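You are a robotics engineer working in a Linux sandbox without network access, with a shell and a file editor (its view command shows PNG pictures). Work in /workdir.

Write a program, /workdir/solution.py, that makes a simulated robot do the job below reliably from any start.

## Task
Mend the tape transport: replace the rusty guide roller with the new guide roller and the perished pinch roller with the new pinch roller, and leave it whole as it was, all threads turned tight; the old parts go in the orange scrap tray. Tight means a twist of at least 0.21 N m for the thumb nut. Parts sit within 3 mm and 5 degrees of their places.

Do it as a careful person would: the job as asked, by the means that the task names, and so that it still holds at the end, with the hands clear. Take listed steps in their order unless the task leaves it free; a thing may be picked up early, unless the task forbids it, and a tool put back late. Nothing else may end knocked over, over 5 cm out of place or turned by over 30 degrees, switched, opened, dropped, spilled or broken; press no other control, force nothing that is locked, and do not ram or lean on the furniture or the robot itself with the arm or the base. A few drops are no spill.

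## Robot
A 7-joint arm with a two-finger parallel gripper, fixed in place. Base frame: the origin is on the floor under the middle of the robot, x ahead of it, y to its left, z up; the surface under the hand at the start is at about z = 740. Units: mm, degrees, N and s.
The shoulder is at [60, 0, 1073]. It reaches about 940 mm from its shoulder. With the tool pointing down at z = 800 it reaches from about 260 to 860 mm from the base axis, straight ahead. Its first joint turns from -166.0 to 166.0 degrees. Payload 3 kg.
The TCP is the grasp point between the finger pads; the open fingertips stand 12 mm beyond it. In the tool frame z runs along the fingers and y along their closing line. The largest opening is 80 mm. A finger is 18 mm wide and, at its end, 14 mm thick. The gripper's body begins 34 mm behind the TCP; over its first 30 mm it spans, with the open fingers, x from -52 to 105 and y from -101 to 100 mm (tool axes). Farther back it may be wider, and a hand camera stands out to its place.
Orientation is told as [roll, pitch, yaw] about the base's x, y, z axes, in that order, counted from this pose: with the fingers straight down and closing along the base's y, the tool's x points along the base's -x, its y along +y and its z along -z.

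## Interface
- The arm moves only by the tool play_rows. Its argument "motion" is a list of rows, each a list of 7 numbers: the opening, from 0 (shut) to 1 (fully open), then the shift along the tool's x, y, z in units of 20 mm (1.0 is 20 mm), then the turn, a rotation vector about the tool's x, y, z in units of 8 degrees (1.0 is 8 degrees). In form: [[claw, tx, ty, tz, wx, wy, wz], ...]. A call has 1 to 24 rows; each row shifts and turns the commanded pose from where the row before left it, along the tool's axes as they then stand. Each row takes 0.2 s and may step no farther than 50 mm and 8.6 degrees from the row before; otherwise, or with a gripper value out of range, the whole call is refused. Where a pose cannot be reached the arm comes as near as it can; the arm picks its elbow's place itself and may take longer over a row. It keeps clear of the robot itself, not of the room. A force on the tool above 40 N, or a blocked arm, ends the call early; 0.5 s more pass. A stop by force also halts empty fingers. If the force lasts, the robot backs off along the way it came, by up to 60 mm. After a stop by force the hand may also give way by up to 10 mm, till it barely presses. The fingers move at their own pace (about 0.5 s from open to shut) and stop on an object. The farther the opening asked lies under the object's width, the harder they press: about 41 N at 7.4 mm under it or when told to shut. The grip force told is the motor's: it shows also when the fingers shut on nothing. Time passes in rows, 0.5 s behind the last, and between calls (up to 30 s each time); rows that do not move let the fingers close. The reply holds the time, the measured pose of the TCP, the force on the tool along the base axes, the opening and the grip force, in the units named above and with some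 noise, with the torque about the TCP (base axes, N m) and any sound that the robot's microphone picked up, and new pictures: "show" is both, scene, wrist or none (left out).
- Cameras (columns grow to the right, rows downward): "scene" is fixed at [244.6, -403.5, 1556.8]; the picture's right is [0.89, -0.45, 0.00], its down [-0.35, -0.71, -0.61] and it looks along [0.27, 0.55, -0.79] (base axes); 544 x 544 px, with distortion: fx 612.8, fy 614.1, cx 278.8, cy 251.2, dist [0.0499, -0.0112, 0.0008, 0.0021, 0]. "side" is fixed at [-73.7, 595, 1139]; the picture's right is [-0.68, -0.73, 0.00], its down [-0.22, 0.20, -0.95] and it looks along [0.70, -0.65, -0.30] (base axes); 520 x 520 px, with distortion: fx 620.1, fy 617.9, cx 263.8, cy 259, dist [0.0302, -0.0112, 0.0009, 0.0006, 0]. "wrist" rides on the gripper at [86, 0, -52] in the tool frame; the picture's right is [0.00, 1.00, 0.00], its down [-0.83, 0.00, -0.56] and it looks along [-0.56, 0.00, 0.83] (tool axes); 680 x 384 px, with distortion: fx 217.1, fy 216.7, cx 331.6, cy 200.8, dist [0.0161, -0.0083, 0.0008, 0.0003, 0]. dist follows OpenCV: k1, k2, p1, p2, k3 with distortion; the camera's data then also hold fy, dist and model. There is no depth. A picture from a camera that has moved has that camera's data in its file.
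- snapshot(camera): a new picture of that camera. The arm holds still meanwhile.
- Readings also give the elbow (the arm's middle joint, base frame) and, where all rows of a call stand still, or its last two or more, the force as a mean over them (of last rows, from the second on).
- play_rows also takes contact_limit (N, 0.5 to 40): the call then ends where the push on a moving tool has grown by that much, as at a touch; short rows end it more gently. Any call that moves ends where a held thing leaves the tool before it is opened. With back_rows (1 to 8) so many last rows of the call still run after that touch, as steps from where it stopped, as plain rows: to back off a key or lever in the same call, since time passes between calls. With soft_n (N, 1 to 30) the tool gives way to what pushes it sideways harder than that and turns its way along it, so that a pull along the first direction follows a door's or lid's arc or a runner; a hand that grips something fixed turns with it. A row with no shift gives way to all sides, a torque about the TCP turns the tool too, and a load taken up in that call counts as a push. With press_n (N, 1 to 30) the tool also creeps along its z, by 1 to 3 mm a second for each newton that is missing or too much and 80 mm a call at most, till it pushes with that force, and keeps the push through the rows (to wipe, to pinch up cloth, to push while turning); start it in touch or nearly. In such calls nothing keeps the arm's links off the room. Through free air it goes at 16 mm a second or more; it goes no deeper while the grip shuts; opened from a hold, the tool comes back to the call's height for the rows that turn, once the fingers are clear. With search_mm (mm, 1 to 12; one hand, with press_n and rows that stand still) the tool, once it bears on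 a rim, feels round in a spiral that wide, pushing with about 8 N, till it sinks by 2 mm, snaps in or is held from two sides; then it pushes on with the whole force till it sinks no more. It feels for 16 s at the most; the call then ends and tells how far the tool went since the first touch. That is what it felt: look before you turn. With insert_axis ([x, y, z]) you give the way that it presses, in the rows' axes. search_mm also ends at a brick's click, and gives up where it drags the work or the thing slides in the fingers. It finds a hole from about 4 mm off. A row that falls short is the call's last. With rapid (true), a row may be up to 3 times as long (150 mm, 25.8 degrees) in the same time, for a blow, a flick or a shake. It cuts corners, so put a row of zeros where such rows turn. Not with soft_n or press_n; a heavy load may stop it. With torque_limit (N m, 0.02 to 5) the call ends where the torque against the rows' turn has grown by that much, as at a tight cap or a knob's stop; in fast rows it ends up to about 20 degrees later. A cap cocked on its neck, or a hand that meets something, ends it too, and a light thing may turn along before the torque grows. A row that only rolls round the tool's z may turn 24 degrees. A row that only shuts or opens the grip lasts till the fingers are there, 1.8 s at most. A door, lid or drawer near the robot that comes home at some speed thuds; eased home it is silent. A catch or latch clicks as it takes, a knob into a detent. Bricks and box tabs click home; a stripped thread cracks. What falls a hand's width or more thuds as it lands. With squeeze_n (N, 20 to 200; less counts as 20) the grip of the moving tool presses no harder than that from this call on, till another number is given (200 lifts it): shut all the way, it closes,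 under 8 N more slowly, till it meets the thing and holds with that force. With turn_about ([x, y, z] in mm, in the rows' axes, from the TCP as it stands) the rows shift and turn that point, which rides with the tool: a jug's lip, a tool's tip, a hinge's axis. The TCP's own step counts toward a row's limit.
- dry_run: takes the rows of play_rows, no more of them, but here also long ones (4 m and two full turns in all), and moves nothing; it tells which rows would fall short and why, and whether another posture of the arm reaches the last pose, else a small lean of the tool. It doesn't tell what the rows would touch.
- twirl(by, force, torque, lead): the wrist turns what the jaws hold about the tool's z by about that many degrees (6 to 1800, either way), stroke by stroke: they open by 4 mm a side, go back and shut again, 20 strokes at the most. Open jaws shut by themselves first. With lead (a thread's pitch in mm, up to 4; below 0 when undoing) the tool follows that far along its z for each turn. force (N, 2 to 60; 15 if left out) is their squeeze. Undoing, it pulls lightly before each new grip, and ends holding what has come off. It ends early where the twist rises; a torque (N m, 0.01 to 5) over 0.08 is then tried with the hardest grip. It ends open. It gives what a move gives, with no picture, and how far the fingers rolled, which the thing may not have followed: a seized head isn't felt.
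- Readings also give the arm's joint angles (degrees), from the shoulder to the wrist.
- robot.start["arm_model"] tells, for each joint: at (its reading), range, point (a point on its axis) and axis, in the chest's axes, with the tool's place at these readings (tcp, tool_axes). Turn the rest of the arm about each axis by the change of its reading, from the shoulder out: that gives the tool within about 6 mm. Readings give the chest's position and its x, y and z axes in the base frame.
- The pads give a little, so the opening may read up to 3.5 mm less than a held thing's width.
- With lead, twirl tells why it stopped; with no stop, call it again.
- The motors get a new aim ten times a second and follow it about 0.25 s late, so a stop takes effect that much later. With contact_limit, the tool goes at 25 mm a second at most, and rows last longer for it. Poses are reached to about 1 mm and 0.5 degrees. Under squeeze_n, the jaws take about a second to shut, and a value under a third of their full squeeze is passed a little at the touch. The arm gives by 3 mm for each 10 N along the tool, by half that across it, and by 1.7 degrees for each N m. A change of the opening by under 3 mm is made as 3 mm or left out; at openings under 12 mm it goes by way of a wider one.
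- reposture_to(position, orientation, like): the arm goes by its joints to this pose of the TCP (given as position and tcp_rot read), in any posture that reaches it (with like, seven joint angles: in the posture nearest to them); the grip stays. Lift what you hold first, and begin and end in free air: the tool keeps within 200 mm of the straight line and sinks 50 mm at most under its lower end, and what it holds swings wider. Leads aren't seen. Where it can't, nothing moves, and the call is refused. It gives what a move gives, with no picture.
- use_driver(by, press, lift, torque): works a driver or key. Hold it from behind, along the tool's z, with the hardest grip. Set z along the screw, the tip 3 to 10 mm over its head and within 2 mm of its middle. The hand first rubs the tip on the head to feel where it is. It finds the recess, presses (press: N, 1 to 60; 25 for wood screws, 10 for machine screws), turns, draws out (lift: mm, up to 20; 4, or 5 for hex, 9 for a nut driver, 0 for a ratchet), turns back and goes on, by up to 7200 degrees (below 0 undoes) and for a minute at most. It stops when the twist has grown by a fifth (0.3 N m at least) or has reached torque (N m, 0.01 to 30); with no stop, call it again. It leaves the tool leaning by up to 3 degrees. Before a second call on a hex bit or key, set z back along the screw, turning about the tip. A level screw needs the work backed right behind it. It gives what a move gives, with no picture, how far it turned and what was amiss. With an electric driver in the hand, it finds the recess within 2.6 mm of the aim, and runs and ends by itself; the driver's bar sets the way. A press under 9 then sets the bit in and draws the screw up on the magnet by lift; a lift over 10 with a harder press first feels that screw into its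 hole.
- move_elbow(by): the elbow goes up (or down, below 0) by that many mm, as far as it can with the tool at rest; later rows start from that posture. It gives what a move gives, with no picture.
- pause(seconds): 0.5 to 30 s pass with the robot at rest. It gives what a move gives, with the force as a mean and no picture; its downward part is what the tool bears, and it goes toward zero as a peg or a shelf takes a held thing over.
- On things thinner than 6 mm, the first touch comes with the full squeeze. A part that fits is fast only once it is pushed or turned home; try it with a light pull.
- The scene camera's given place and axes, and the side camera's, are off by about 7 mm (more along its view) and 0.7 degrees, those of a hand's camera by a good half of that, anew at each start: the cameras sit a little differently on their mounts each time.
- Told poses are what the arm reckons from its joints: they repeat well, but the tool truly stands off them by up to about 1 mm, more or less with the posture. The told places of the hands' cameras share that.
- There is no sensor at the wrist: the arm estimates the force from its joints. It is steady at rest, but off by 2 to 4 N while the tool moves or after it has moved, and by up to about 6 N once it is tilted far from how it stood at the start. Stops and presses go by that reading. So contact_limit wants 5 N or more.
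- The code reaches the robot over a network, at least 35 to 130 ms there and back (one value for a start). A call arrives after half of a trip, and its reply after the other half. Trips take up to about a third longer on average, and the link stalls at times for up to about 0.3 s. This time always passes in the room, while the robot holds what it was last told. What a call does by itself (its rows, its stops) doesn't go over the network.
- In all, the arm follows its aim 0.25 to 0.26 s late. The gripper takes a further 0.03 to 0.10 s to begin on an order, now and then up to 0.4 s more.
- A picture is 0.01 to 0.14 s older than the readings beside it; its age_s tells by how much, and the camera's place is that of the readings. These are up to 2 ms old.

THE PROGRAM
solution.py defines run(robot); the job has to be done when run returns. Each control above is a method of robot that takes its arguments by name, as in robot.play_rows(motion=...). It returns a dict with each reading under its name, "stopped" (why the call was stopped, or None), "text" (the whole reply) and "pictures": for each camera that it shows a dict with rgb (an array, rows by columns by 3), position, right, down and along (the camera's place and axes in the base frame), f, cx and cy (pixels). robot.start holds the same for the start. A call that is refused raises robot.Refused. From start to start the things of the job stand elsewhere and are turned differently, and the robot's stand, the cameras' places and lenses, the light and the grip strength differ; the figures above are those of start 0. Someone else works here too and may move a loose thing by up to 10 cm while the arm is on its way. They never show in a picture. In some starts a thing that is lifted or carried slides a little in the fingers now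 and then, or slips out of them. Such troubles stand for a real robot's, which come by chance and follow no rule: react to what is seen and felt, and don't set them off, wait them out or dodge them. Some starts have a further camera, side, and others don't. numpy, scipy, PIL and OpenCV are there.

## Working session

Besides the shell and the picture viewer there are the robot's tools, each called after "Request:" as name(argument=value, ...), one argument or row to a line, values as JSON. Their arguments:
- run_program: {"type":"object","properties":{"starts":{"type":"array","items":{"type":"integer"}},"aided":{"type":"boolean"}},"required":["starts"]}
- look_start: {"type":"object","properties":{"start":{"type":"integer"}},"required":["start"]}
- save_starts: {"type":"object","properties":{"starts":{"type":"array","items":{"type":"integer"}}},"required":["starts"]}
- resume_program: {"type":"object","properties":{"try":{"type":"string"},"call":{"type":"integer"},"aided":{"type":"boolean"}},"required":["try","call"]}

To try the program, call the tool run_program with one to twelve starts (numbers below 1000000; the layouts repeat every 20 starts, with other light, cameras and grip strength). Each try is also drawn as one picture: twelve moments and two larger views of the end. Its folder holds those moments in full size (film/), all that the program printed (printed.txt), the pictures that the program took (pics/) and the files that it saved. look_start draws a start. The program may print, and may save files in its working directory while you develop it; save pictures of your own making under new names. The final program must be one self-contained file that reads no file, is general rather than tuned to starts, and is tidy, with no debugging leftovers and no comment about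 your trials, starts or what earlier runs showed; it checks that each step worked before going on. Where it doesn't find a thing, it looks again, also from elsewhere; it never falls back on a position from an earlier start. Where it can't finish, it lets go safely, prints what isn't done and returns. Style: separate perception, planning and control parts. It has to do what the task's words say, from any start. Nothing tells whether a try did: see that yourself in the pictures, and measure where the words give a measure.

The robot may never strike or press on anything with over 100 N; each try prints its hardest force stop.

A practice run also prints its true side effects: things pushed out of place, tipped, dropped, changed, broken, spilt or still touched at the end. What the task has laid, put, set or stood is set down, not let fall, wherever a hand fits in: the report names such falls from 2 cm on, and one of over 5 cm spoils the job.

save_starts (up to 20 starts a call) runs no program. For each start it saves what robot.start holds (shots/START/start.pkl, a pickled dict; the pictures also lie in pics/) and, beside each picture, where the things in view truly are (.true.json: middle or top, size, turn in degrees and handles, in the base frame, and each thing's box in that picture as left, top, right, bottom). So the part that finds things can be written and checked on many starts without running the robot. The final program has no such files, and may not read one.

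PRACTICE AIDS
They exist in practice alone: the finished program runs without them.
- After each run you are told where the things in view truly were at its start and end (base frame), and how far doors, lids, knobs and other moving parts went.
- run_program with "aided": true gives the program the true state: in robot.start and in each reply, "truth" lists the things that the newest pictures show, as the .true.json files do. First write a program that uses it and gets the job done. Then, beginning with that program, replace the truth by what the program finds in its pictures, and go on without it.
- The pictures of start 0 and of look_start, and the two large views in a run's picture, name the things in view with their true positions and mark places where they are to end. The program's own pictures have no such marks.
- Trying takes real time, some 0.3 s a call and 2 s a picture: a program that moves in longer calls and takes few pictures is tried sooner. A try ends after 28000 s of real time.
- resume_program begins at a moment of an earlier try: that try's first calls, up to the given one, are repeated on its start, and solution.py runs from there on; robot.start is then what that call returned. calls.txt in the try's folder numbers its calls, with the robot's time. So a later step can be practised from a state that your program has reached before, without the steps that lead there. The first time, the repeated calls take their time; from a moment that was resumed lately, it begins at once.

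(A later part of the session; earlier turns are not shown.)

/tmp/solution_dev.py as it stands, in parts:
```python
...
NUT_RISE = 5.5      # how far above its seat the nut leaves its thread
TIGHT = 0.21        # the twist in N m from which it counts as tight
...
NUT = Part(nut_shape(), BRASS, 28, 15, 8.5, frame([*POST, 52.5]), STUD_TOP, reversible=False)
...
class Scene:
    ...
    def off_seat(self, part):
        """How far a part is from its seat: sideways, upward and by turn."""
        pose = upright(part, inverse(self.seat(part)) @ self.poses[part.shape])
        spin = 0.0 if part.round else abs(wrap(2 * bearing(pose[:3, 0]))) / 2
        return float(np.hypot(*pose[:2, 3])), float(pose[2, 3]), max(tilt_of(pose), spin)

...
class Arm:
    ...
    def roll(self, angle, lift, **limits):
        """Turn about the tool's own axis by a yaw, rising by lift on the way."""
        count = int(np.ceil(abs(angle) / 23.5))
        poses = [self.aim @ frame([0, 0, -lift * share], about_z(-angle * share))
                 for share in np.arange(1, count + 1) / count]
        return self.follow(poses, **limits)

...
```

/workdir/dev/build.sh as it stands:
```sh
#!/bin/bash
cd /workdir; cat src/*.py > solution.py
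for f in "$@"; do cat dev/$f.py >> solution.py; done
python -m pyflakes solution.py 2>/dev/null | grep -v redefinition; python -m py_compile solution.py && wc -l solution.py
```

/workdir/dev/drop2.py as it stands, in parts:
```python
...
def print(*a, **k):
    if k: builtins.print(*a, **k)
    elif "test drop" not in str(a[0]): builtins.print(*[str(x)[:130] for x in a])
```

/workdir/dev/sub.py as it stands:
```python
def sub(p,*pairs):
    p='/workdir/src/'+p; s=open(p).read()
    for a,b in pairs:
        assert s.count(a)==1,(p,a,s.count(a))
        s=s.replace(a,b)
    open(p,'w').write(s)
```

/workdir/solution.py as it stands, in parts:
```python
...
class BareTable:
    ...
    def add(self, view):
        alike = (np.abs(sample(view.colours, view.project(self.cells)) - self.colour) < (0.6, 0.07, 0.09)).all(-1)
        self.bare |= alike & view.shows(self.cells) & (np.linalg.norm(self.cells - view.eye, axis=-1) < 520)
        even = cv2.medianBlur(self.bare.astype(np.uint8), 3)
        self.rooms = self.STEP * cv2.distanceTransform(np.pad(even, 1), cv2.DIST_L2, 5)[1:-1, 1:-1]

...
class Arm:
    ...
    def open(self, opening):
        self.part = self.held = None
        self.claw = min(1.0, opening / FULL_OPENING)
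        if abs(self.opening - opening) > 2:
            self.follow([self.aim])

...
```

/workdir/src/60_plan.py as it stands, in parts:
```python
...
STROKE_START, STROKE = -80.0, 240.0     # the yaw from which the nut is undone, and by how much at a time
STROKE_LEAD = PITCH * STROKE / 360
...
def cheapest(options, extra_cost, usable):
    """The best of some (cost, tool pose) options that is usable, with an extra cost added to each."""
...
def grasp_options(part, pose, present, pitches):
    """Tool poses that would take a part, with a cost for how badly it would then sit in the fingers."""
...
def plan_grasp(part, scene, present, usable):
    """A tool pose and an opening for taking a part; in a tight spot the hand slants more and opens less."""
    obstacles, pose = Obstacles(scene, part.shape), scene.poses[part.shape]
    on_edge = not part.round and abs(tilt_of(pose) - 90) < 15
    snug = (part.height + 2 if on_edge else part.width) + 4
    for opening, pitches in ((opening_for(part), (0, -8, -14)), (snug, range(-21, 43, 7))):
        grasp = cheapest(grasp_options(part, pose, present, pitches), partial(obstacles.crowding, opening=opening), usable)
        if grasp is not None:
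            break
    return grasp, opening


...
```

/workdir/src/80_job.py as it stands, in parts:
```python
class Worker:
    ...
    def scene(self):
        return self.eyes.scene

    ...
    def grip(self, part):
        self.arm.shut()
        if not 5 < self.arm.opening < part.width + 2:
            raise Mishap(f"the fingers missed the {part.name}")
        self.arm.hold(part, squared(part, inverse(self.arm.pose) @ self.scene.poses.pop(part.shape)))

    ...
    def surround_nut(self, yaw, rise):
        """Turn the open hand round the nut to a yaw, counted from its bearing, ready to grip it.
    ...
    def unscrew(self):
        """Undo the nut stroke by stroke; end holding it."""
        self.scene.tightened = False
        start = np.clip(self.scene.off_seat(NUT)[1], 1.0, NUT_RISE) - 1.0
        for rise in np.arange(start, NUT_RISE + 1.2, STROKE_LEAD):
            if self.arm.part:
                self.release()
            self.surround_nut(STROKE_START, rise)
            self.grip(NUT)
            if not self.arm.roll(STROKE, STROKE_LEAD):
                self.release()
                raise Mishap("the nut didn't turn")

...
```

Request:
run_program(
  starts=[23,27],
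  aided=true,
)

```text
start 23: the program ran to its end; ended at 230 s after 142 calls; force stops 0; side effects: none; picture: runs/035_start23/film.png
truly, at the start (base frame, mm): guide roller middle [485.0, 214.0, 761.0], turned -90.0 degrees; pinch roller middle [469.0, 108.0, 759.0], turned -150.0 degrees; roller bridge middle [451.0, -50.0, 803.0], turned -90.0 degrees; thumb nut middle [451.0, -50.0, 814.0], turned -90.0 degrees; rusty guide roller middle [451.0, -4.0, 786.0], turned -90.0 degrees; perished pinch roller middle [451.0, -96.0, 786.0], turned -90.0 degrees; orange scrap tray top [471.0, -276.0, 744.0], turned -98.0 degrees; tape transport plate middle [485.0, -50.0, 777.0], turned -90.0 degrees; scrap tray middle [471.0, -276.0, 755.0], turned -98.0 degrees; roller board middle [475.0, 180.0, 750.0], turned -90.0 degrees; tape transport leaflet middle [765.0, -50.0, 873.0], turned -90.0 degrees
truly, at the end (base frame, mm): guide roller middle [485.0, 214.0, 761.0], turned -90.0 degrees; pinch roller middle [469.0, 108.0, 759.0], turned -150.0 degrees; roller bridge middle [450.0, -50.0, 803.0], turned -90.0 degrees; thumb nut middle [483.0, -89.0, 769.0], turned -168.0 degrees; rusty guide roller middle [450.0, -4.0, 786.0], turned -90.0 degrees; perished pinch roller middle [450.0, -96.0, 786.0], turned -90.0 degrees; tape transport plate middle [484.0, -50.0, 777.0], turned -90.0 degrees; scrap tray middle [471.0, -276.0, 755.0], turned -98.0 degrees; roller board middle [475.0, 180.0, 750.0], turned -90.0 degrees; tape transport leaflet middle [765.0, -50.0, 873.0], turned -90.0 degrees; wide shirt board middle [745.0, 40.0, 579.0], turned -88.0 degrees
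Traceback (most recent call last):
  File "solution.py", line 2188, in run
    try: _run(_Spy(robot))
         ~~~~^^^^^^^^^^^^^
  File "solution.py", line 2206, in _run
    grasp, opening = w.aim_at(NUT); arm.open(opening); w.lower_to(grasp, short=2.5)
                     ~~~~~~~~^^^^^
  File "solution.py", line 2163, in g
    r = f(self, *a, **k)
  File "solution.py", line 1872, in aim_at
    raise Mishap(f"the {part.name} isn't where it was")
<run_path>.Mishap: the thumb nut isn't where it was

calls 142 time 230.2 cpu 22

start 27: the program ran to its end; ended at 329 s after 221 calls; force stops 0; side effects: tt nut is still touched; picture: runs/035_start27/film.png
truly, at the start (base frame, mm): guide roller middle [177.0, 551.0, 758.0], turned 90.0 degrees; pinch roller middle [227.0, 497.0, 757.0], turned 38.0 degrees; roller bridge middle [389.0, 390.0, 803.0], turned -45.0 degrees; thumb nut middle [389.0, 390.0, 814.0], turned -45.0 degrees; rusty guide roller middle [357.0, 422.0, 786.0], turned -45.0 degrees; perished pinch roller middle [422.0, 357.0, 786.0], turned -45.0 degrees; orange scrap tray top [620.0, 211.0, 744.0], turned -49.0 degrees; scrap tray middle [620.0, 211.0, 755.0], turned -49.0 degrees; tape transport plate middle [413.0, 414.0, 777.0], turned -45.0 degrees; tape transport leaflet middle [611.0, 612.0, 873.0], turned -45.0 degrees; red patch lead middle [823.0, 208.0, 743.0]
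truly, at the end (base frame, mm): guide roller middle [177.0, 551.0, 758.0], turned 90.0 degrees; pinch roller middle [227.0, 497.0, 757.0], turned 38.0 degrees; roller bridge middle [389.0, 390.0, 803.0], turned -45.0 degrees; thumb nut middle [389.0, 390.0, 826.0], turned 72.0 degrees; rusty guide roller middle [357.0, 422.0, 786.0], turned -45.0 degrees; perished pinch roller middle [422.0, 358.0, 786.0], turned -45.0 degrees; orange scrap tray top [620.0, 211.0, 744.0], turned -49.0 degrees; tape transport plate middle [413.0, 414.0, 777.0], turned -45.0 degrees; roller board middle [247.0, 563.0, 750.0], turned -46.0 degrees; scrap tray middle [620.0, 211.0, 755.0], turned -49.0 degrees; tape transport leaflet middle [611.0, 612.0, 873.0], turned -45.0 degrees; modular synthesiser middle [301.0, 625.0, 501.0], turned -45.0 degrees
calls 221 time 328.6 cpu 26
```

```bash
cd /workdir; for r in 23 27; do grep -h "##" runs/035_start$r/log.txt | cut -c1-150; echo; done;  grep -A60 "dropped 0" runs/035_start27/log.txt | grep "play\|##" | cut -c1-190 | sed 's/    / /; s/  */ /g; s/J \[[^]]*\]//; s/cpu *[0-9]*//; s/stopped in row//' | head -42
```

```text
[ 74   141s cpu  19] ##  dropped 0 ([450.0, -50.0, 820.0], 27.0, 0) ([484.0, -50.0, 777.0], -90.0)
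[ 86   156s cpu  20] ##  LIFTED at once ([450.0, -50.0, 826.0], 27.0, 0) ([484.0, -50.0, 777.0], -90.0)
[ 90   159s cpu  20] ##  dropped 1 ([450.0, -50.0, 820.0], 27.0, 0) ([484.0, -50.0, 777.0], -90.0)
[101   172s cpu  21] ##  plain lift failed ([450.0, -50.0, 820.0], 27.0, 0) ([484.0, -50.0, 777.0], -90.0)
[104   176s cpu  21] ##  clockwise True ([450.0, -50.0, 819.0], 147.0, 0) ([484.0, -50.0, 777.0], -90.0)
[129   216s cpu  21] ##  unscrewed ([450.0, -50.0, 821.0], -93.0, 0) ([484.0, -50.0, 777.0], -90.0)
[131   218s cpu  21] ##  LIFTED after ([450.0, -50.0, 828.0], -93.0, 0) ([484.0, -50.0, 777.0], -90.0)
[135   222s cpu  21] ##  dropped 2 ([483.0, -89.0, 769.0], -168.0, 180) ([484.0, -50.0, 777.0], -90.0)

[ 76   142s cpu  23] ##  dropped 0 ([389.0, 390.0, 820.0], 72.0, 0) ([413.0, 414.0, 777.0], -45.0)
[ 88   154s cpu  24] ##  plain lift failed ([390.0, 390.0, 820.0], 72.0, 0) ([413.0, 414.0, 777.0], -45.0)
[ 91   157s cpu  24] ##  clockwise True ([389.0, 390.0, 819.0], -169.0, 0) ([413.0, 414.0, 777.0], -45.0)
[114   195s cpu  24] ##  unscrewed ([390.0, 390.0, 821.0], -47.0, 0) ([413.0, 414.0, 777.0], -45.0)
[116   196s cpu  24] ##  LIFTED after ([389.0, 390.0, 827.0], -47.0, 0) ([413.0, 414.0, 777.0], -45.0)
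[120   200s cpu  24] ##  dropped 1 ([389.0, 390.0, 820.0], -47.0, 0) ([413.0, 414.0, 777.0], -45.0)
[132   212s cpu  25] ##  plain lift failed ([389.0, 390.0, 820.0], -48.0, 0) ([413.0, 414.0, 777.0], -45.0)
[135   216s cpu  25] ##  clockwise True ([389.0, 390.0, 819.0], 72.0, 0) ([413.0, 414.0, 777.0], -45.0)
[158   253s cpu  25] ##  unscrewed ([389.0, 390.0, 821.0], -168.0, 0) ([413.0, 414.0, 777.0], -45.0)
[160   254s cpu  25] ##  LIFTED after ([389.0, 390.0, 827.0], -168.0, 0) ([413.0, 414.0, 777.0], -45.0)
[164   258s cpu  25] ##  dropped 2 ([389.0, 390.0, 820.0], -168.0, 0) ([413.0, 414.0, 777.0], -45.0)
[178   272s cpu  26] ##  plain lift failed ([389.0, 390.0, 820.0], -168.0, 0) ([413.0, 414.0, 777.0], -45.0)
[181   275s cpu  26] ##  clockwise True ([389.0, 390.0, 819.0], -48.0, 0) ([413.0, 414.0, 777.0], -45.0)
[204   312s cpu  26] ##  unscrewed ([389.0, 390.0, 821.0], 72.0, 1) ([413.0, 414.0, 777.0], -45.0)
[206   314s cpu  26] ##  LIFTED after ([389.0, 390.0, 827.0], 72.0, 1) ([413.0, 414.0, 777.0], -45.0)
[210   317s cpu  26] ##  dropped 3 ([389.0, 390.0, 820.0], 72.0, 0) ([413.0, 414.0, 777.0], -45.0)
[221   329s cpu  26] ##  LIFTED at once ([389.0, 390.0, 826.0], 72.0, 0) ([413.0, 414.0, 777.0], -45.0)

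[ 76 142s ] ## dropped 0 ([389.0, 390.0, 820.0], 72.0, 0) ([413.0, 414.0, 777.0], -45.0)
[ 77 143s ] play 1 [389.1 389.7 847.9] [ -0.1 0.4 -154.9] F [ 2.4 -2.1 -1.6] Tz -0.07 w 80.0  
[ 78 144s ] play 5 [388.4 389.8 889.6] [ -0.2 0.2 -150.2] F [ 1.1 -0.1 -3.3] Tz -0.02 w 80.0  
[ 79 145s ] play 1 [388.9 390.6 889.3] [ -0.2 0.1 -149.7] F [ 1.2 -0.6 -3.4] Tz -0.01 w 80.0  
[ 81 147s ] play 1 [389. 390.5 888.9] [ 0. -0.1 -149.7] F [ 1.5 0. -0.8] Tz -0.08 w 38.1  
[ 82 148s ] play 4 [389. 390.4 854.4] [ 0. -0.1 -149.7] F [ 1.1 -0.5 -0.4] Tz 0.17 w 38.1  
[ 83 150s ] play 6 cont [389.1 390.6 832.5] [ 0. -0.1 -149.7] F [ 0.4 -1.7 -0.3] Tz 0.06 w 38.1  
[ 84 151s ] play 3 cont [389.1 390.4 828. ] [ 0. -0.1 -149.7] F [ 1.6 -0.7 -0.2] Tz 0.04 w 38.1  
[ 85 152s ] play 1 torq [388.8 390.6 828. ] [ 0. -0.2 -154.7] F [ 1.4 -0.5 -3.1] Tz -0.02 w 38.1  
[ 86 153s ] play 1 [389.1 389.9 828. ] [ 0.1 -0.2 -154.7] F [ 2.4 -2.6 -1.5] Tz -0.02 w 26.5  
[ 87 154s ] play 4 cont [389.3 390.2 828.2] [ 0. -0.1 -154.7] F [ 0.9 -0.9 -2.1] Tz 0.1 w 26.5  STOP  3: the force on th
[ 88 154s ] ## plain lift failed ([390.0, 390.0, 820.0], 72.0, 0) ([413.0, 414.0, 777.0], -45.0)
[ 89 155s ] play 1 cont [389.3 390.2 828. ] [ 0. -0.2 -154.7] F [ 1.1 -0.3 -2.3] Tz 0.1 w 26.5  
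[ 90 157s ] play 11 torq [389.4 389.4 827.4] [ -0.2 -0.1 -35.1] F [ 1. -4.7 -2.2] Tz 0.04 w 26.5  
[ 91 157s ] ## clockwise True ([389.0, 390.0, 819.0], -169.0, 0) ([413.0, 414.0, 777.0], -45.0)
[ 92 159s ] play 1 [389.4 389.5 827.4] [ -0.2 -0.1 -35.3] F [ 1. -1.7 -2.7] Tz 0.06 w 38.5  
[ 93 160s ] play 1 [389.4 389.4 827.4] [ -0.2 -0.2 -35.3] F [ 1.1 -1.9 -2.7] Tz 0.06 w 26.5  
[ 94 163s ] play 11 [389.1 390. 828.2] [ 0. -0.1 -154.5] F [ 0.4 -3.9 -1.4] Tz 0.07 w 26.5  
[ 95 164s ] play 1 [389. 390.8 828.5] [ 0. -0.1 -154.5] F [ 0.9 -1. -2.7] Tz 0.11 w 38.5  
[ 96 166s ] play 11 torq [389.2 391. 828.5] [ -0.2 0. -35.4] F [ 0.4 -1. -2.5] Tz -0.08 w 38.5  
[ 97 167s ] play 1 [388.6 389.8 827.4] [ 0.3 0.1 -34.4] F [ 1.3 -2. -3.2] Tz -0.08 w 38.5  
[ 98 168s ] play 1 [388.6 389.8 827.4] [ 0.3 0.1 -34.4] F [ 1.2 -1.9 -3.2] Tz -0.1 w 26.5  
[ 99 171s ] play 11 [389.6 390.1 829.2] [ -0.1 0.2 -154.4] F [ 1.3 -0.3 -0.3] Tz 0.03 w 26.5  
[100 172s ] play 1 [389.7 390. 829.3] [ -0.1 0.2 -154.4] F [ 1.1 -0.4 -0.4] Tz 0.02 w 38.5  
[101 175s ] play 11 torq [388.8 389.6 829. ] [ 0.3 0.3 -34.9] F [ 1.9 0.2 -1.5] Tz -0.03 w 38.5  
[102 176s ] play 1 [388.9 389.6 829.1] [ 0.3 0.2 -34.6] F [ 2.2 -0.8 -2.5] Tz -0.03 w 26.5  
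[103 178s ] play 11 [389. 389.9 829.8] [ 0. 0.1 -154.4] F [ 0.9 -0.8 -1.1] Tz -0.02 w 26.5  
[104 179s ] play 1 [389. 389.9 829.7] [ 0. 0.1 -154.5] F [ 0.4 -1. -0.7] Tz -0.01 w 38.5  
[105 182s ] play 11 torq [388.4 389.9 830.5] [ 0.3 0. -35. ] F [ 1.7 -1.7 -1.6] Tz -0.09 w 38.5  
[106 183s ] play 1 [388.8 389.8 828.8] [ -0.2 0. -34.7] F [ 2.5 -0.1 -1.1] Tz -0.07 w 38.5  
[107 184s ] play 1 [388.8 389.8 828.7] [ -0.2 0. -34.7] F [ 2.4 0.1 -1.1] Tz -0.08 w 26.5  
[108 187s ] play 11 [389. 389.9 830.2] [ 0. -0.1 -154.2] F [ 1.3 -0.6 -1.1] Tz -0.01 w 26.5  
[109 188s ] play 1 [389.1 389.9 830.3] [ 0. -0.1 -154.3] F [ 1.2 -0.9 -0.5] Tz 0.0 w 38.5  
[110 190s ] play 11 torq [388.9 389.8 830.4] [ 0.1 0.2 -35.1] F [ 0.5 -0.9 -1.7] Tz 0.01 w 38.5  
[111 191s ] play 1 [389.2 389.8 828.5] [ 0.1 0.1 -34.6] F [ 0.9 -1.1 -1.8] Tz 0.0 w 38.5  
[112 192s ] play 1 [389.2 389.9 828.7] [ -0.4 0.1 -34.6] F [ 1. -0.6 -1.1] Tz -0.05 w 26.5  
[113 195s ] play 11 [389.5 389.8 829.2] [ 0.2 0.1 -154.3] F [ 1.4 -0.8 -3.3] Tz -0.07 w 26.5  
[114 195s ] ## unscrewed ([390.0, 390.0, 821.0], -47.0, 0) ([413.0, 414.0, 777.0], -45.0)
[115 196s ] play 4 cont [389.1 389.8 836. ] [ 0.3 0.1 -154.5] F [ 2.6 -1.2 -4.6] Tz -0.11 w 26.5  
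[116 196s ] ## LIFTED after ([389.0, 390.0, 827.0], -47.0, 0) ([413.0, 414.0, 777.0], -45.0)
[117 198s ] play 4 cont [388.9 389.4 850.5] [ 0.3 0.1 -154.5] F [ 1.3 -0.8 -2.8] Tz -0.1 w 26.5  
[118 199s ] play 1 [388.9 389.4 850.5] [ 0.3 0.1 -154.5] F [ 1.4 -0.8 -2.2] Tz -0.1 w 32.5  
```

```bash
cd /workdir; cat > /tmp/x.py <<'E'
from sub import sub
sub('80_job.py',
('''        """Undo the nut stroke by stroke; end holding it."""
        self.scene.tightened = False
        start = np.clip(self.scene.off_seat(NUT)[1], 1.0, NUT_RISE) - 1.0
''','''        """Undo the nut stroke by stroke; end holding it.

        A nut that has caught on the very start of its thread jams, unless it is first run on a little.
        """
        self.scene.tightened = False
        start = np.clip(self.scene.off_seat(NUT)[1], 1.0, NUT_RISE) - 1.0
        if start > 2.0:
            self.surround_nut(STROKE_START + STROKE, NUT_RISE)
            self.grip(NUT)
            self.arm.roll(-STROKE, -STROKE_LEAD, torque_limit=1.6 * TIGHT)
'''))
E
cd dev; PYTHONPATH=.:$PYTHONPATH python /tmp/x.py; cd ..; dev/build.sh shim studtest
```

```text
2213 solution.py
```

Request:
run_program(
  starts=[23,31],
  aided=true,
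)

```text
start 23: the program ran to its end; ended at 353 s after 172 calls; force stops 0; side effects: none; picture: runs/036_start23/film.png
truly, at the start (base frame, mm): guide roller middle [485.0, 214.0, 761.0], turned -90.0 degrees; pinch roller middle [469.0, 108.0, 759.0], turned -150.0 degrees; roller bridge middle [451.0, -50.0, 803.0], turned -90.0 degrees; thumb nut middle [451.0, -50.0, 814.0], turned -90.0 degrees; rusty guide roller middle [451.0, -4.0, 786.0], turned -90.0 degrees; perished pinch roller middle [451.0, -96.0, 786.0], turned -90.0 degrees; orange scrap tray top [471.0, -276.0, 744.0], turned -98.0 degrees; tape transport plate middle [485.0, -50.0, 777.0], turned -90.0 degrees; scrap tray middle [471.0, -276.0, 755.0], turned -98.0 degrees; roller board middle [475.0, 180.0, 750.0], turned -90.0 degrees; tape transport leaflet middle [765.0, -50.0, 873.0], turned -90.0 degrees
truly, at the end (base frame, mm): guide roller middle [485.0, 214.0, 761.0], turned -90.0 degrees; pinch roller middle [469.0, 108.0, 759.0], turned -150.0 degrees; roller bridge middle [450.0, -50.0, 803.0], turned -90.0 degrees; thumb nut middle [350.0, -140.0, 747.0], turned 41.0 degrees; rusty guide roller middle [450.0, -4.0, 786.0], turned -90.0 degrees; perished pinch roller middle [450.0, -96.0, 786.0], turned -90.0 degrees; orange scrap tray top [471.0, -276.0, 744.0], turned -98.0 degrees; tape transport plate middle [484.0, -50.0, 777.0], turned -90.0 degrees; scrap tray middle [471.0, -276.0, 755.0], turned -98.0 degrees; roller board middle [475.0, 180.0, 750.0], turned -90.0 degrees; tape transport leaflet middle [765.0, -50.0, 873.0], turned -90.0 degrees
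Trying again: test drop.
Trying again: test drop.
The tape transport is mended.
calls 172 time 352.7 cpu 116

start 31: the program ran to its end; ended at 475 s after 190 calls; force stops 0; side effects: tt nut on the floor; picture: runs/036_start31/film.png
truly, at the start (base frame, mm): guide roller middle [472.0, 334.0, 761.0], turned -86.0 degrees; pinch roller middle [529.0, 303.0, 761.0], turned -89.0 degrees; roller bridge middle [501.0, 100.0, 803.0], turned -90.0 degrees; thumb nut middle [501.0, 100.0, 814.0], turned -90.0 degrees; rusty guide roller middle [501.0, 146.0, 786.0], turned -90.0 degrees; perished pinch roller middle [501.0, 54.0, 786.0], turned -90.0 degrees; orange scrap tray top [542.0, -159.0, 744.0], turned -100.0 degrees; roller board middle [518.0, 333.0, 750.0], turned -89.0 degrees; tape transport plate middle [535.0, 100.0, 777.0], turned -90.0 degrees
truly, at the end (base frame, mm): guide roller middle [472.0, 334.0, 761.0], turned -86.0 degrees; pinch roller middle [529.0, 303.0, 761.0], turned -89.0 degrees; roller bridge middle [500.0, 99.0, 803.0], turned -90.0 degrees; thumb nut middle [-257.0, 952.0, 16.0], turned -80.0 degrees; rusty guide roller middle [500.0, 146.0, 786.0], turned -90.0 degrees; perished pinch roller middle [501.0, 54.0, 786.0], turned -90.0 degrees; orange scrap tray top [542.0, -159.0, 744.0], turned -100.0 degrees; scrap tray middle [542.0, -159.0, 755.0], turned -100.0 degrees; red patch lead middle [679.0, -335.0, 743.0]; blue patch lead middle [679.0, -405.0, 743.0]; red patch plug middle [794.0, -315.0, 747.0], turned -90.0 degrees; red patch plug middle [794.0, -355.0, 747.0], turned -90.0 degrees; blue patch plug middle [794.0, -385.0, 747.0], turned -90.0 degrees; blue patch plug middle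 [794.0, -425.0, 747.0], turned -90.0 degrees; tape transport plate middle [534.0, 100.0, 777.0], turned -90.0 degrees; tape transport leaflet middle [815.0, 100.0, 873.0], turned -90.0 degrees
Trying again: test drop.
Stopped: the thumb nut wasn't found. Not done: take off the thumb nut.
calls 190 time 474.6 cpu 124
```

```bash
cd /workdir; dev/build.sh; awk 'length>120{print FILENAME": "FNR": "length}' src/*.py; python -m pyflakes solution.py; python -m pycodestyle --max-line-length=120 solution.py 2>&1 | head; python - <<'E'
import ast,re
src=open('solution.py').read(); t=ast.parse(src)
names=set()
for n in ast.walk(t):
    if isinstance(n,(ast.FunctionDef,ast.ClassDef)): names.add(n.name)
for n in t.body:
    if isinstance(n,ast.Assign):
        for x in ast.walk(n):
            if isinstance(x,ast.Name) and isinstance(x.ctx,ast.Store): names.add(x.id)
print([n for n in names if len(re.findall(r'\b'+n+r'\b',src))<2])
E
sed -n 40,127p src/10_geometry.py; cat src/20_shapes.py
```

```text
2132 solution.py
src/60_plan.py: 182: 123
python3.13: No module named pycodestyle
[]
    return Rotation.from_matrix(rotation).as_rotvec(degrees=True)


def about_z(angle):
    return turn([0, 0, angle])


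def inverse(pose):
    return frame(-pose[:3, :3].T @ pose[:3, 3], pose[:3, :3].T)


def place(pose, points):
    return np.asarray(points, float) @ pose[:3, :3].T + pose[:3, 3]


def shifted(pose, step):
    return frame(pose[:3, 3] + step, pose[:3, :3])


def raised(pose, height):
    return shifted(pose, height * UP)


def unit(vectors):
    return vectors / np.maximum(np.linalg.norm(vectors, axis=-1, keepdims=True), 1e-9)


def wrap(angle):
    return (angle + 180.0) % 360.0 - 180.0


def bearing(vector):
    return float(np.degrees(np.arctan2(vector[1], vector[0])))


def heading(angle):
    return about_z(angle)[:, 0]


def angle_between(a, b):
    return float(np.degrees(np.arccos(np.clip(unit(a) @ unit(b), -1, 1))))


def turn_onto(a, b):
    """The smallest rotation that takes direction a to direction b."""
    axis = np.cross(a, b)
    if np.linalg.norm(axis) < 1e-9:
        axis = np.cross(a, [0.6, 0.8, 0.001])
    return turn(unit(axis) * angle_between(a, b))


def tilt_of(pose):
    return angle_between(pose[:3, 2], UP)


def level(pose):
    """The pose turned upright."""
    return frame(pose[:3, 3], turn_onto(pose[:3, 2], UP) @ pose[:3, :3])


def flat_distance(a, b):
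    return float(np.hypot(a[0] - b[0], a[1] - b[1]))


def tool_pose(position, yaw, pitch=0.0):
    """The tool pointing down; at yaw 0 the camera is on its -x side, and pitch raises it."""
    return frame(position, about_z(yaw) @ turn([0, pitch, 0]) @ TOOL_DOWN)


def yaw_of(tool):
    return bearing(tool[:3, 1]) - 90.0


def nudged(pose, change):
    """The pose after a shift and a turn about its own origin, both in the outer axes."""
    return frame(pose[:3, 3] + change[:3], turn(change[3:]) @ pose[:3, :3])


def difference(pose, origin):
    """The nudge that takes origin to pose."""
    return np.r_[pose[:3, 3] - origin[:3, 3], turn_vector(pose[:3, :3] @ origin[:3, :3].T)]


def straight(start, goal, step, turn_step=8.0):
    """Evenly spaced poses that lead from start, left out, to goal."""
    change = difference(goal, start)
    count = int(np.ceil(max(np.linalg.norm(change[:3]) / step, np.linalg.norm(change[3:]) / turn_step, 1)))
    return [nudged(start, change * (k + 1) / count) for k in range(count)]

# ======================================================================================
# Models of the things
# ======================================================================================

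# What sets the inner side of an edge apart from the outer one. A crease lies between two
# visible faces and may not show at all.
CREASE, ANY, DARKER, REDDER, YELLOWER = range(5)

Edges = namedtuple("Edges", "points tangents outward cue facing")


def join_edges(pieces):
    return Edges(*(np.concatenate(column) for column in zip(*pieces)))


def crease(points, tangents, face_a, face_b, eye, cue):
    """Edge samples between two faces; the cue holds only where they form an outline."""
    points, tangents, face_a, face_b = np.broadcast_arrays(points, tangents, face_a, face_b)
    sees_a = ((eye - points) * face_a).sum(1) > 0
    sees_b = ((eye - points) * face_b).sum(1) > 0
    return Edges(points, tangents, unit(face_a + face_b), np.where(sees_a & sees_b, CREASE, cue),
                 sees_a | sees_b)


def spokes(radius, spacing=2.0):
    count = max(12, int(2 * np.pi * radius / spacing))
    angles = np.linspace(0, 2 * np.pi, count, endpoint=False)
    return np.stack([np.cos(angles), np.sin(angles), np.zeros(count)], 1)


def along(a, b, spacing):
    """Points on the segment from a to b that stay clear of its ends."""
    a, b = np.asarray(a, float), np.asarray(b, float)
    count = max(3, int(np.linalg.norm(b - a) / spacing))
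    return a + np.outer((np.arange(count) + 1) / (count + 1), b - a)


class Cylinder:
    """A solid round a vertical axis."""

    def __init__(self, radius, bottom, top, material=None, at=(0, 0), cue=ANY, rims=True):
        self.radius, self.bottom, self.top = radius, bottom, top
        self.material, self.cue, self.rims = material, cue, rims
        self.at = np.array([*at, 0.0])

    def edges(self, eye):
        pieces = []
        radial = spokes(self.radius)
        for height, side in ((self.top, UP), (self.bottom, -UP)) if self.rims else ():
            rim = self.at + self.radius * radial + height * UP
            pieces.append(crease(rim, np.cross(UP, radial), radial, side, eye, self.cue))
        to_eye = eye - self.at
        reach = np.hypot(*to_eye[:2])
        spread = np.degrees(np.arccos(min(1.0, self.radius / max(reach, 1e-6))))
        for sign in (-1, 1):
            out = heading(bearing(to_eye) + sign * spread)
            foot = self.at + self.radius * out
            line = along(foot + self.bottom * UP, foot + self.top * UP, 2.0)
            ones = np.ones((len(line), 1))
            useful = reach > 1.5 * self.radius and self.top - self.bottom > 5
            pieces.append(Edges(line, ones * UP, ones * out, np.full(len(line), self.cue),
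                                np.full(len(line), useful)))
        return join_edges(pieces)

    def surface(self):
        """Points on the faces, with their normals."""
        radial = spokes(self.radius, 6.0)
        points, normals = [], []
        for share in (0.3, 0.7) if self.top - self.bottom > 5 else ():
            points.append(self.radius * radial + (self.bottom + share * (self.top - self.bottom)) * UP)
            normals.append(radial)
        for height, side in ((self.top, UP), (self.bottom, -UP)):
            for share in (0.6, 0.8):
                points.append(share * self.radius * radial + height * UP)
                normals.append(np.broadcast_to(side, radial.shape))
        return self.at + np.concatenate(points), np.concatenate(normals)

    def hull(self):
        """Points all over the solid, for telling how near something comes."""
        rings = [radius * spokes(radius, 4.0) for radius in np.arange(self.radius, 0, -6.0)]
        heights = np.linspace(self.bottom, self.top, 2 + int((self.top - self.bottom) / 6))
        return self.at + np.concatenate([rings[0] + height * UP for height in heights]
                                        + [ring + height * UP for ring in rings[1:]
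                                           for height in (self.bottom, self.top)])

    def blocks(self, points, eye, margin):
        """Whether the line from each point to the eye passes through the solid."""
        start, step = points - self.at, eye - points
        near, far = slab(start[:, 2], step[:, 2], self.bottom - margin, self.top + margin)
        a = np.maximum((step[:, :2] ** 2).sum(1), 1e-9)
        b = (start[:, :2] * step[:, :2]).sum(1)
        c = (start[:, :2] ** 2).sum(1) - (self.radius + margin) ** 2
        root = np.sqrt(np.maximum(b * b - a * c, 0))
        return (np.maximum(np.maximum(near, (-b - root) / a), 0)
                < np.minimum(np.minimum(far, (root - b) / a), 1))

    def distance(self, points):
        """Distance of points from the solid, negative inside."""
        radial = np.hypot(*(points - self.at)[..., :2].T) - self.radius
        axial = np.maximum(self.bottom - points[..., 2], points[..., 2] - self.top)
        return outside(np.stack([radial, axial], -1))


class Box:
    def __init__(self, low, high, material=None, cue=ANY, spacing=3.0):
        self.low, self.high = np.array(low, float), np.array(high, float)
        self.material, self.cue, self.spacing = material, cue, spacing

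    def edges(self, eye):
        pieces = []
        axes = np.eye(3)
        for i, j, k in ((0, 1, 2), (1, 2, 0), (2, 0, 1)):
            for sign_j, sign_k in ((-1, -1), (-1, 1), (1, -1), (1, 1)):
                a = np.where(sign_j * axes[j] + sign_k * axes[k] > 0, self.high, self.low)
                line = along(a, a + axes[i] * (self.high - self.low), self.spacing)
                piece = crease(line, axes[i], sign_j * axes[j], sign_k * axes[k], eye, self.cue)
                pieces.append(piece._replace(facing=piece.facing & (self.high[i] - self.low[i] > 6)))
        return join_edges(pieces)

    def surface(self):
        size = self.high - self.low
        inner = [np.linspace(0, 1, max(2, int(length / 7)) + 2)[1:-1] for length in size]
        points, normals = [], []
        for axis in range(3):
            for end in (0, 1):
                shares = [[end] if i == axis else inner[i] for i in range(3)]
                grid = np.stack(np.meshgrid(*shares), -1).reshape(-1, 3)
                points.append(self.low + grid * size)
                normals.append(np.broadcast_to(np.eye(3)[axis] * (2 * end - 1), grid.shape))
        return np.concatenate(points), np.concatenate(normals)

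    def hull(self):
        size = self.high - self.low
        spacing = max(5.0, np.median(size) / 15)
        shares = [np.linspace(0, 1, 2 + int(length / spacing)) for length in size]
        grid = np.stack(np.meshgrid(*shares), -1).reshape(-1, 3)
        return self.low + grid[(grid % 1 == 0).any(1)] * size

    def blocks(self, points, eye, margin):
        near, far = slab(points, eye - points, self.low - margin, self.high + margin)
        return np.maximum(near.max(1), 0) < np.minimum(far.min(1), 1)

    def distance(self, points):
        return outside(np.maximum(self.low - points, points - self.high))


def slab(start, step, low, high):
    """The stretch of start + t * step that lies between low and high."""
    step = np.where(np.abs(step) < 1e-9, 1e-9, step)
    a, b = (low - start) / step, (high - start) / step
    return np.minimum(a, b), np.maximum(a, b)


def outside(excess):
    return np.linalg.norm(np.maximum(excess, 0), axis=-1) + np.minimum(excess.max(-1), 0)


class Mark:
    """A flat outline on a face, such as a hole or a label."""

    def __init__(self, points, outward, normal, cue):
        self.points, self.normal, self.cue = points, np.asarray(normal, float), cue
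        self.outward = np.broadcast_to(np.asarray(outward, float), points.shape)

    def edges(self, eye):
        return Edges(self.points, np.cross(self.normal, self.outward), self.outward,
                     np.full(len(self.points), self.cue),
                     unit(eye - self.points) @ self.normal > 0.15)


def hole(radius, centre, normal=UP):
    radial = spokes(radius, 1.0)
    return Mark(centre + radius * radial, radial, normal, DARKER)


def rectangle(centre, length, width, cue, spacing=1.5, corner=0.5):
    """The four sides of a level rectangle, without its corners."""
    x, y = np.array([1.0, 0, 0]), np.array([0, 1.0, 0])
    sides = []
    for out, half, run, span in ((x, length / 2, y, width / 2), (y, width / 2, x, length / 2)):
        for sign in (-1, 1):
            middle = centre + sign * half * out
            line = along(middle - (span - corner) * run, middle + (span - corner) * run, spacing)
            sides.append(Mark(line, sign * out, UP, cue))
    return sides


class Shape:
    """A rigid thing: its solids, and the outlines that a picture is matched with."""

    def __init__(self, name, solids, marks=(), outlined=None):
        self.name, self.solids = name, list(solids)
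        self.outlines = list(marks) + (self.solids if outlined is None else list(outlined))

    @cached_property
    def hull(self):
        return np.concatenate([solid.hull() for solid in self.solids])

    @cached_property
    def bounds(self):
        return self.hull.min(0), self.hull.max(0)

    def underside(self, pose):
        """The height of the shape's lowest point."""
        return float((self.hull @ pose[2, :3]).min() + pose[2, 3])

    def blocks(self, points, eye, margin):
        hit = np.zeros(len(points), bool)
        for solid in self.solids:
            hit |= solid.blocks(points, eye, margin)
        return hit

    def edges(self, eye):
        """All edge samples; `facing` tells which of them the eye can see."""
        edges = join_edges([outline.edges(eye) for outline in self.outlines])
        hidden = self.blocks(edges.points + 0.1 * edges.outward, eye, -0.15)
        return edges._replace(facing=edges.facing & ~hidden)

    def patches(self, eye):
        """Visible points of the surface, for each material."""
        for solid in self.solids:
            if solid.material is None:
                continue
            points, normals = solid.surface()
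            seen = (unit(eye - points) * normals).sum(1) > 0.25
            seen &= ~self.blocks(points + 0.3 * normals, eye, -0.1)
            yield solid.material, points[seen]

    def distance(self, points):
        return np.min([solid.distance(points) for solid in self.solids], axis=0)
python3.13: No module named pyflakes
```

```bash
cd /workdir; cat > /tmp/x.py <<'E'
from sub import sub
sub('60_plan.py',
('''        grasp = cheapest(grasp_options(part, pose, present, pitches), partial(obstacles.crowding, opening=opening), usable)
''','''        options = grasp_options(part, pose, present, pitches)
        grasp = cheapest(options, partial(obstacles.crowding, opening=opening), usable)
'''))
E
cd dev; PYTHONPATH=.:$PYTHONPATH python /tmp/x.py; cd ..; dev/build.sh; cat > dev/lint.py <<'E'
import ast,re,symtable,builtins
src=open('/workdir/solution.py').read(); t=ast.parse(src)
top=symtable.symtable(src,'s','exec'); defined={s.get_name() for s in top.get_symbols() if s.is_assigned() or s.is_imported() or s.is_namespace()}
def walk(tab):
    for s in tab.get_symbols():
        if s.is_global() and s.is_referenced() and s.get_name() not in defined and not hasattr(builtins,s.get_name()): print('undefined',s.get_name(),tab.get_name())
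        if tab.get_type()=='function' and s.is_local() and not s.is_referenced() and not s.is_parameter() and s.get_name()!='_' and not any(s.get_name() in c.get_frees() for c in tab.get_children() if c.get_type()=='function'): print('unused',s.get_name(),tab.get_name())
    for c in tab.get_children(): walk(c)
walk(top)
print([n for n in defined if len(re.findall(r'\b'+n+r'\b',src))<2], [i+1 for i,l in enumerate(src.split('\n')) if len(l)>120])
# attributes used on self.arm / arm / scene / eyes that do not exist
members={}
for c in [n for n in t.body if isinstance(n,ast.ClassDef)]:
    members[c.name]={n.name for n in c.body if isinstance(n,ast.FunctionDef)}|{n.attr for n in ast.walk(c) if isinstance(n,ast.Attribute) and isinstance(n.ctx,ast.Store)}
for var,c in (('arm','Arm'),('scene','Scene'),('eyes','Eyes'),('view','View'),('obstacles','Obstacles')):
    print(var,{a for a in re.findall(r'\b'+var+r'\.(\w+)',src) if a not in members[c]})
E
python dev/lint.py
```

```text
2133 solution.py
unused inner surface
unused spacing hull
unused low finger_boxes
unused high finger_boxes
unused clear edge_maps
unused direction edge_maps
unused shifts find_plate
unused rotations resting_stances
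unused shifts polished
unused shifts find_held
unused values poses_for
unused heights floors
unused needs plan_route
unused height sweep_poses
unused is_free ways_out
unused tool plan_standing
[] []
arm set()
scene set()
eyes set()
view set()
obstacles set()
```

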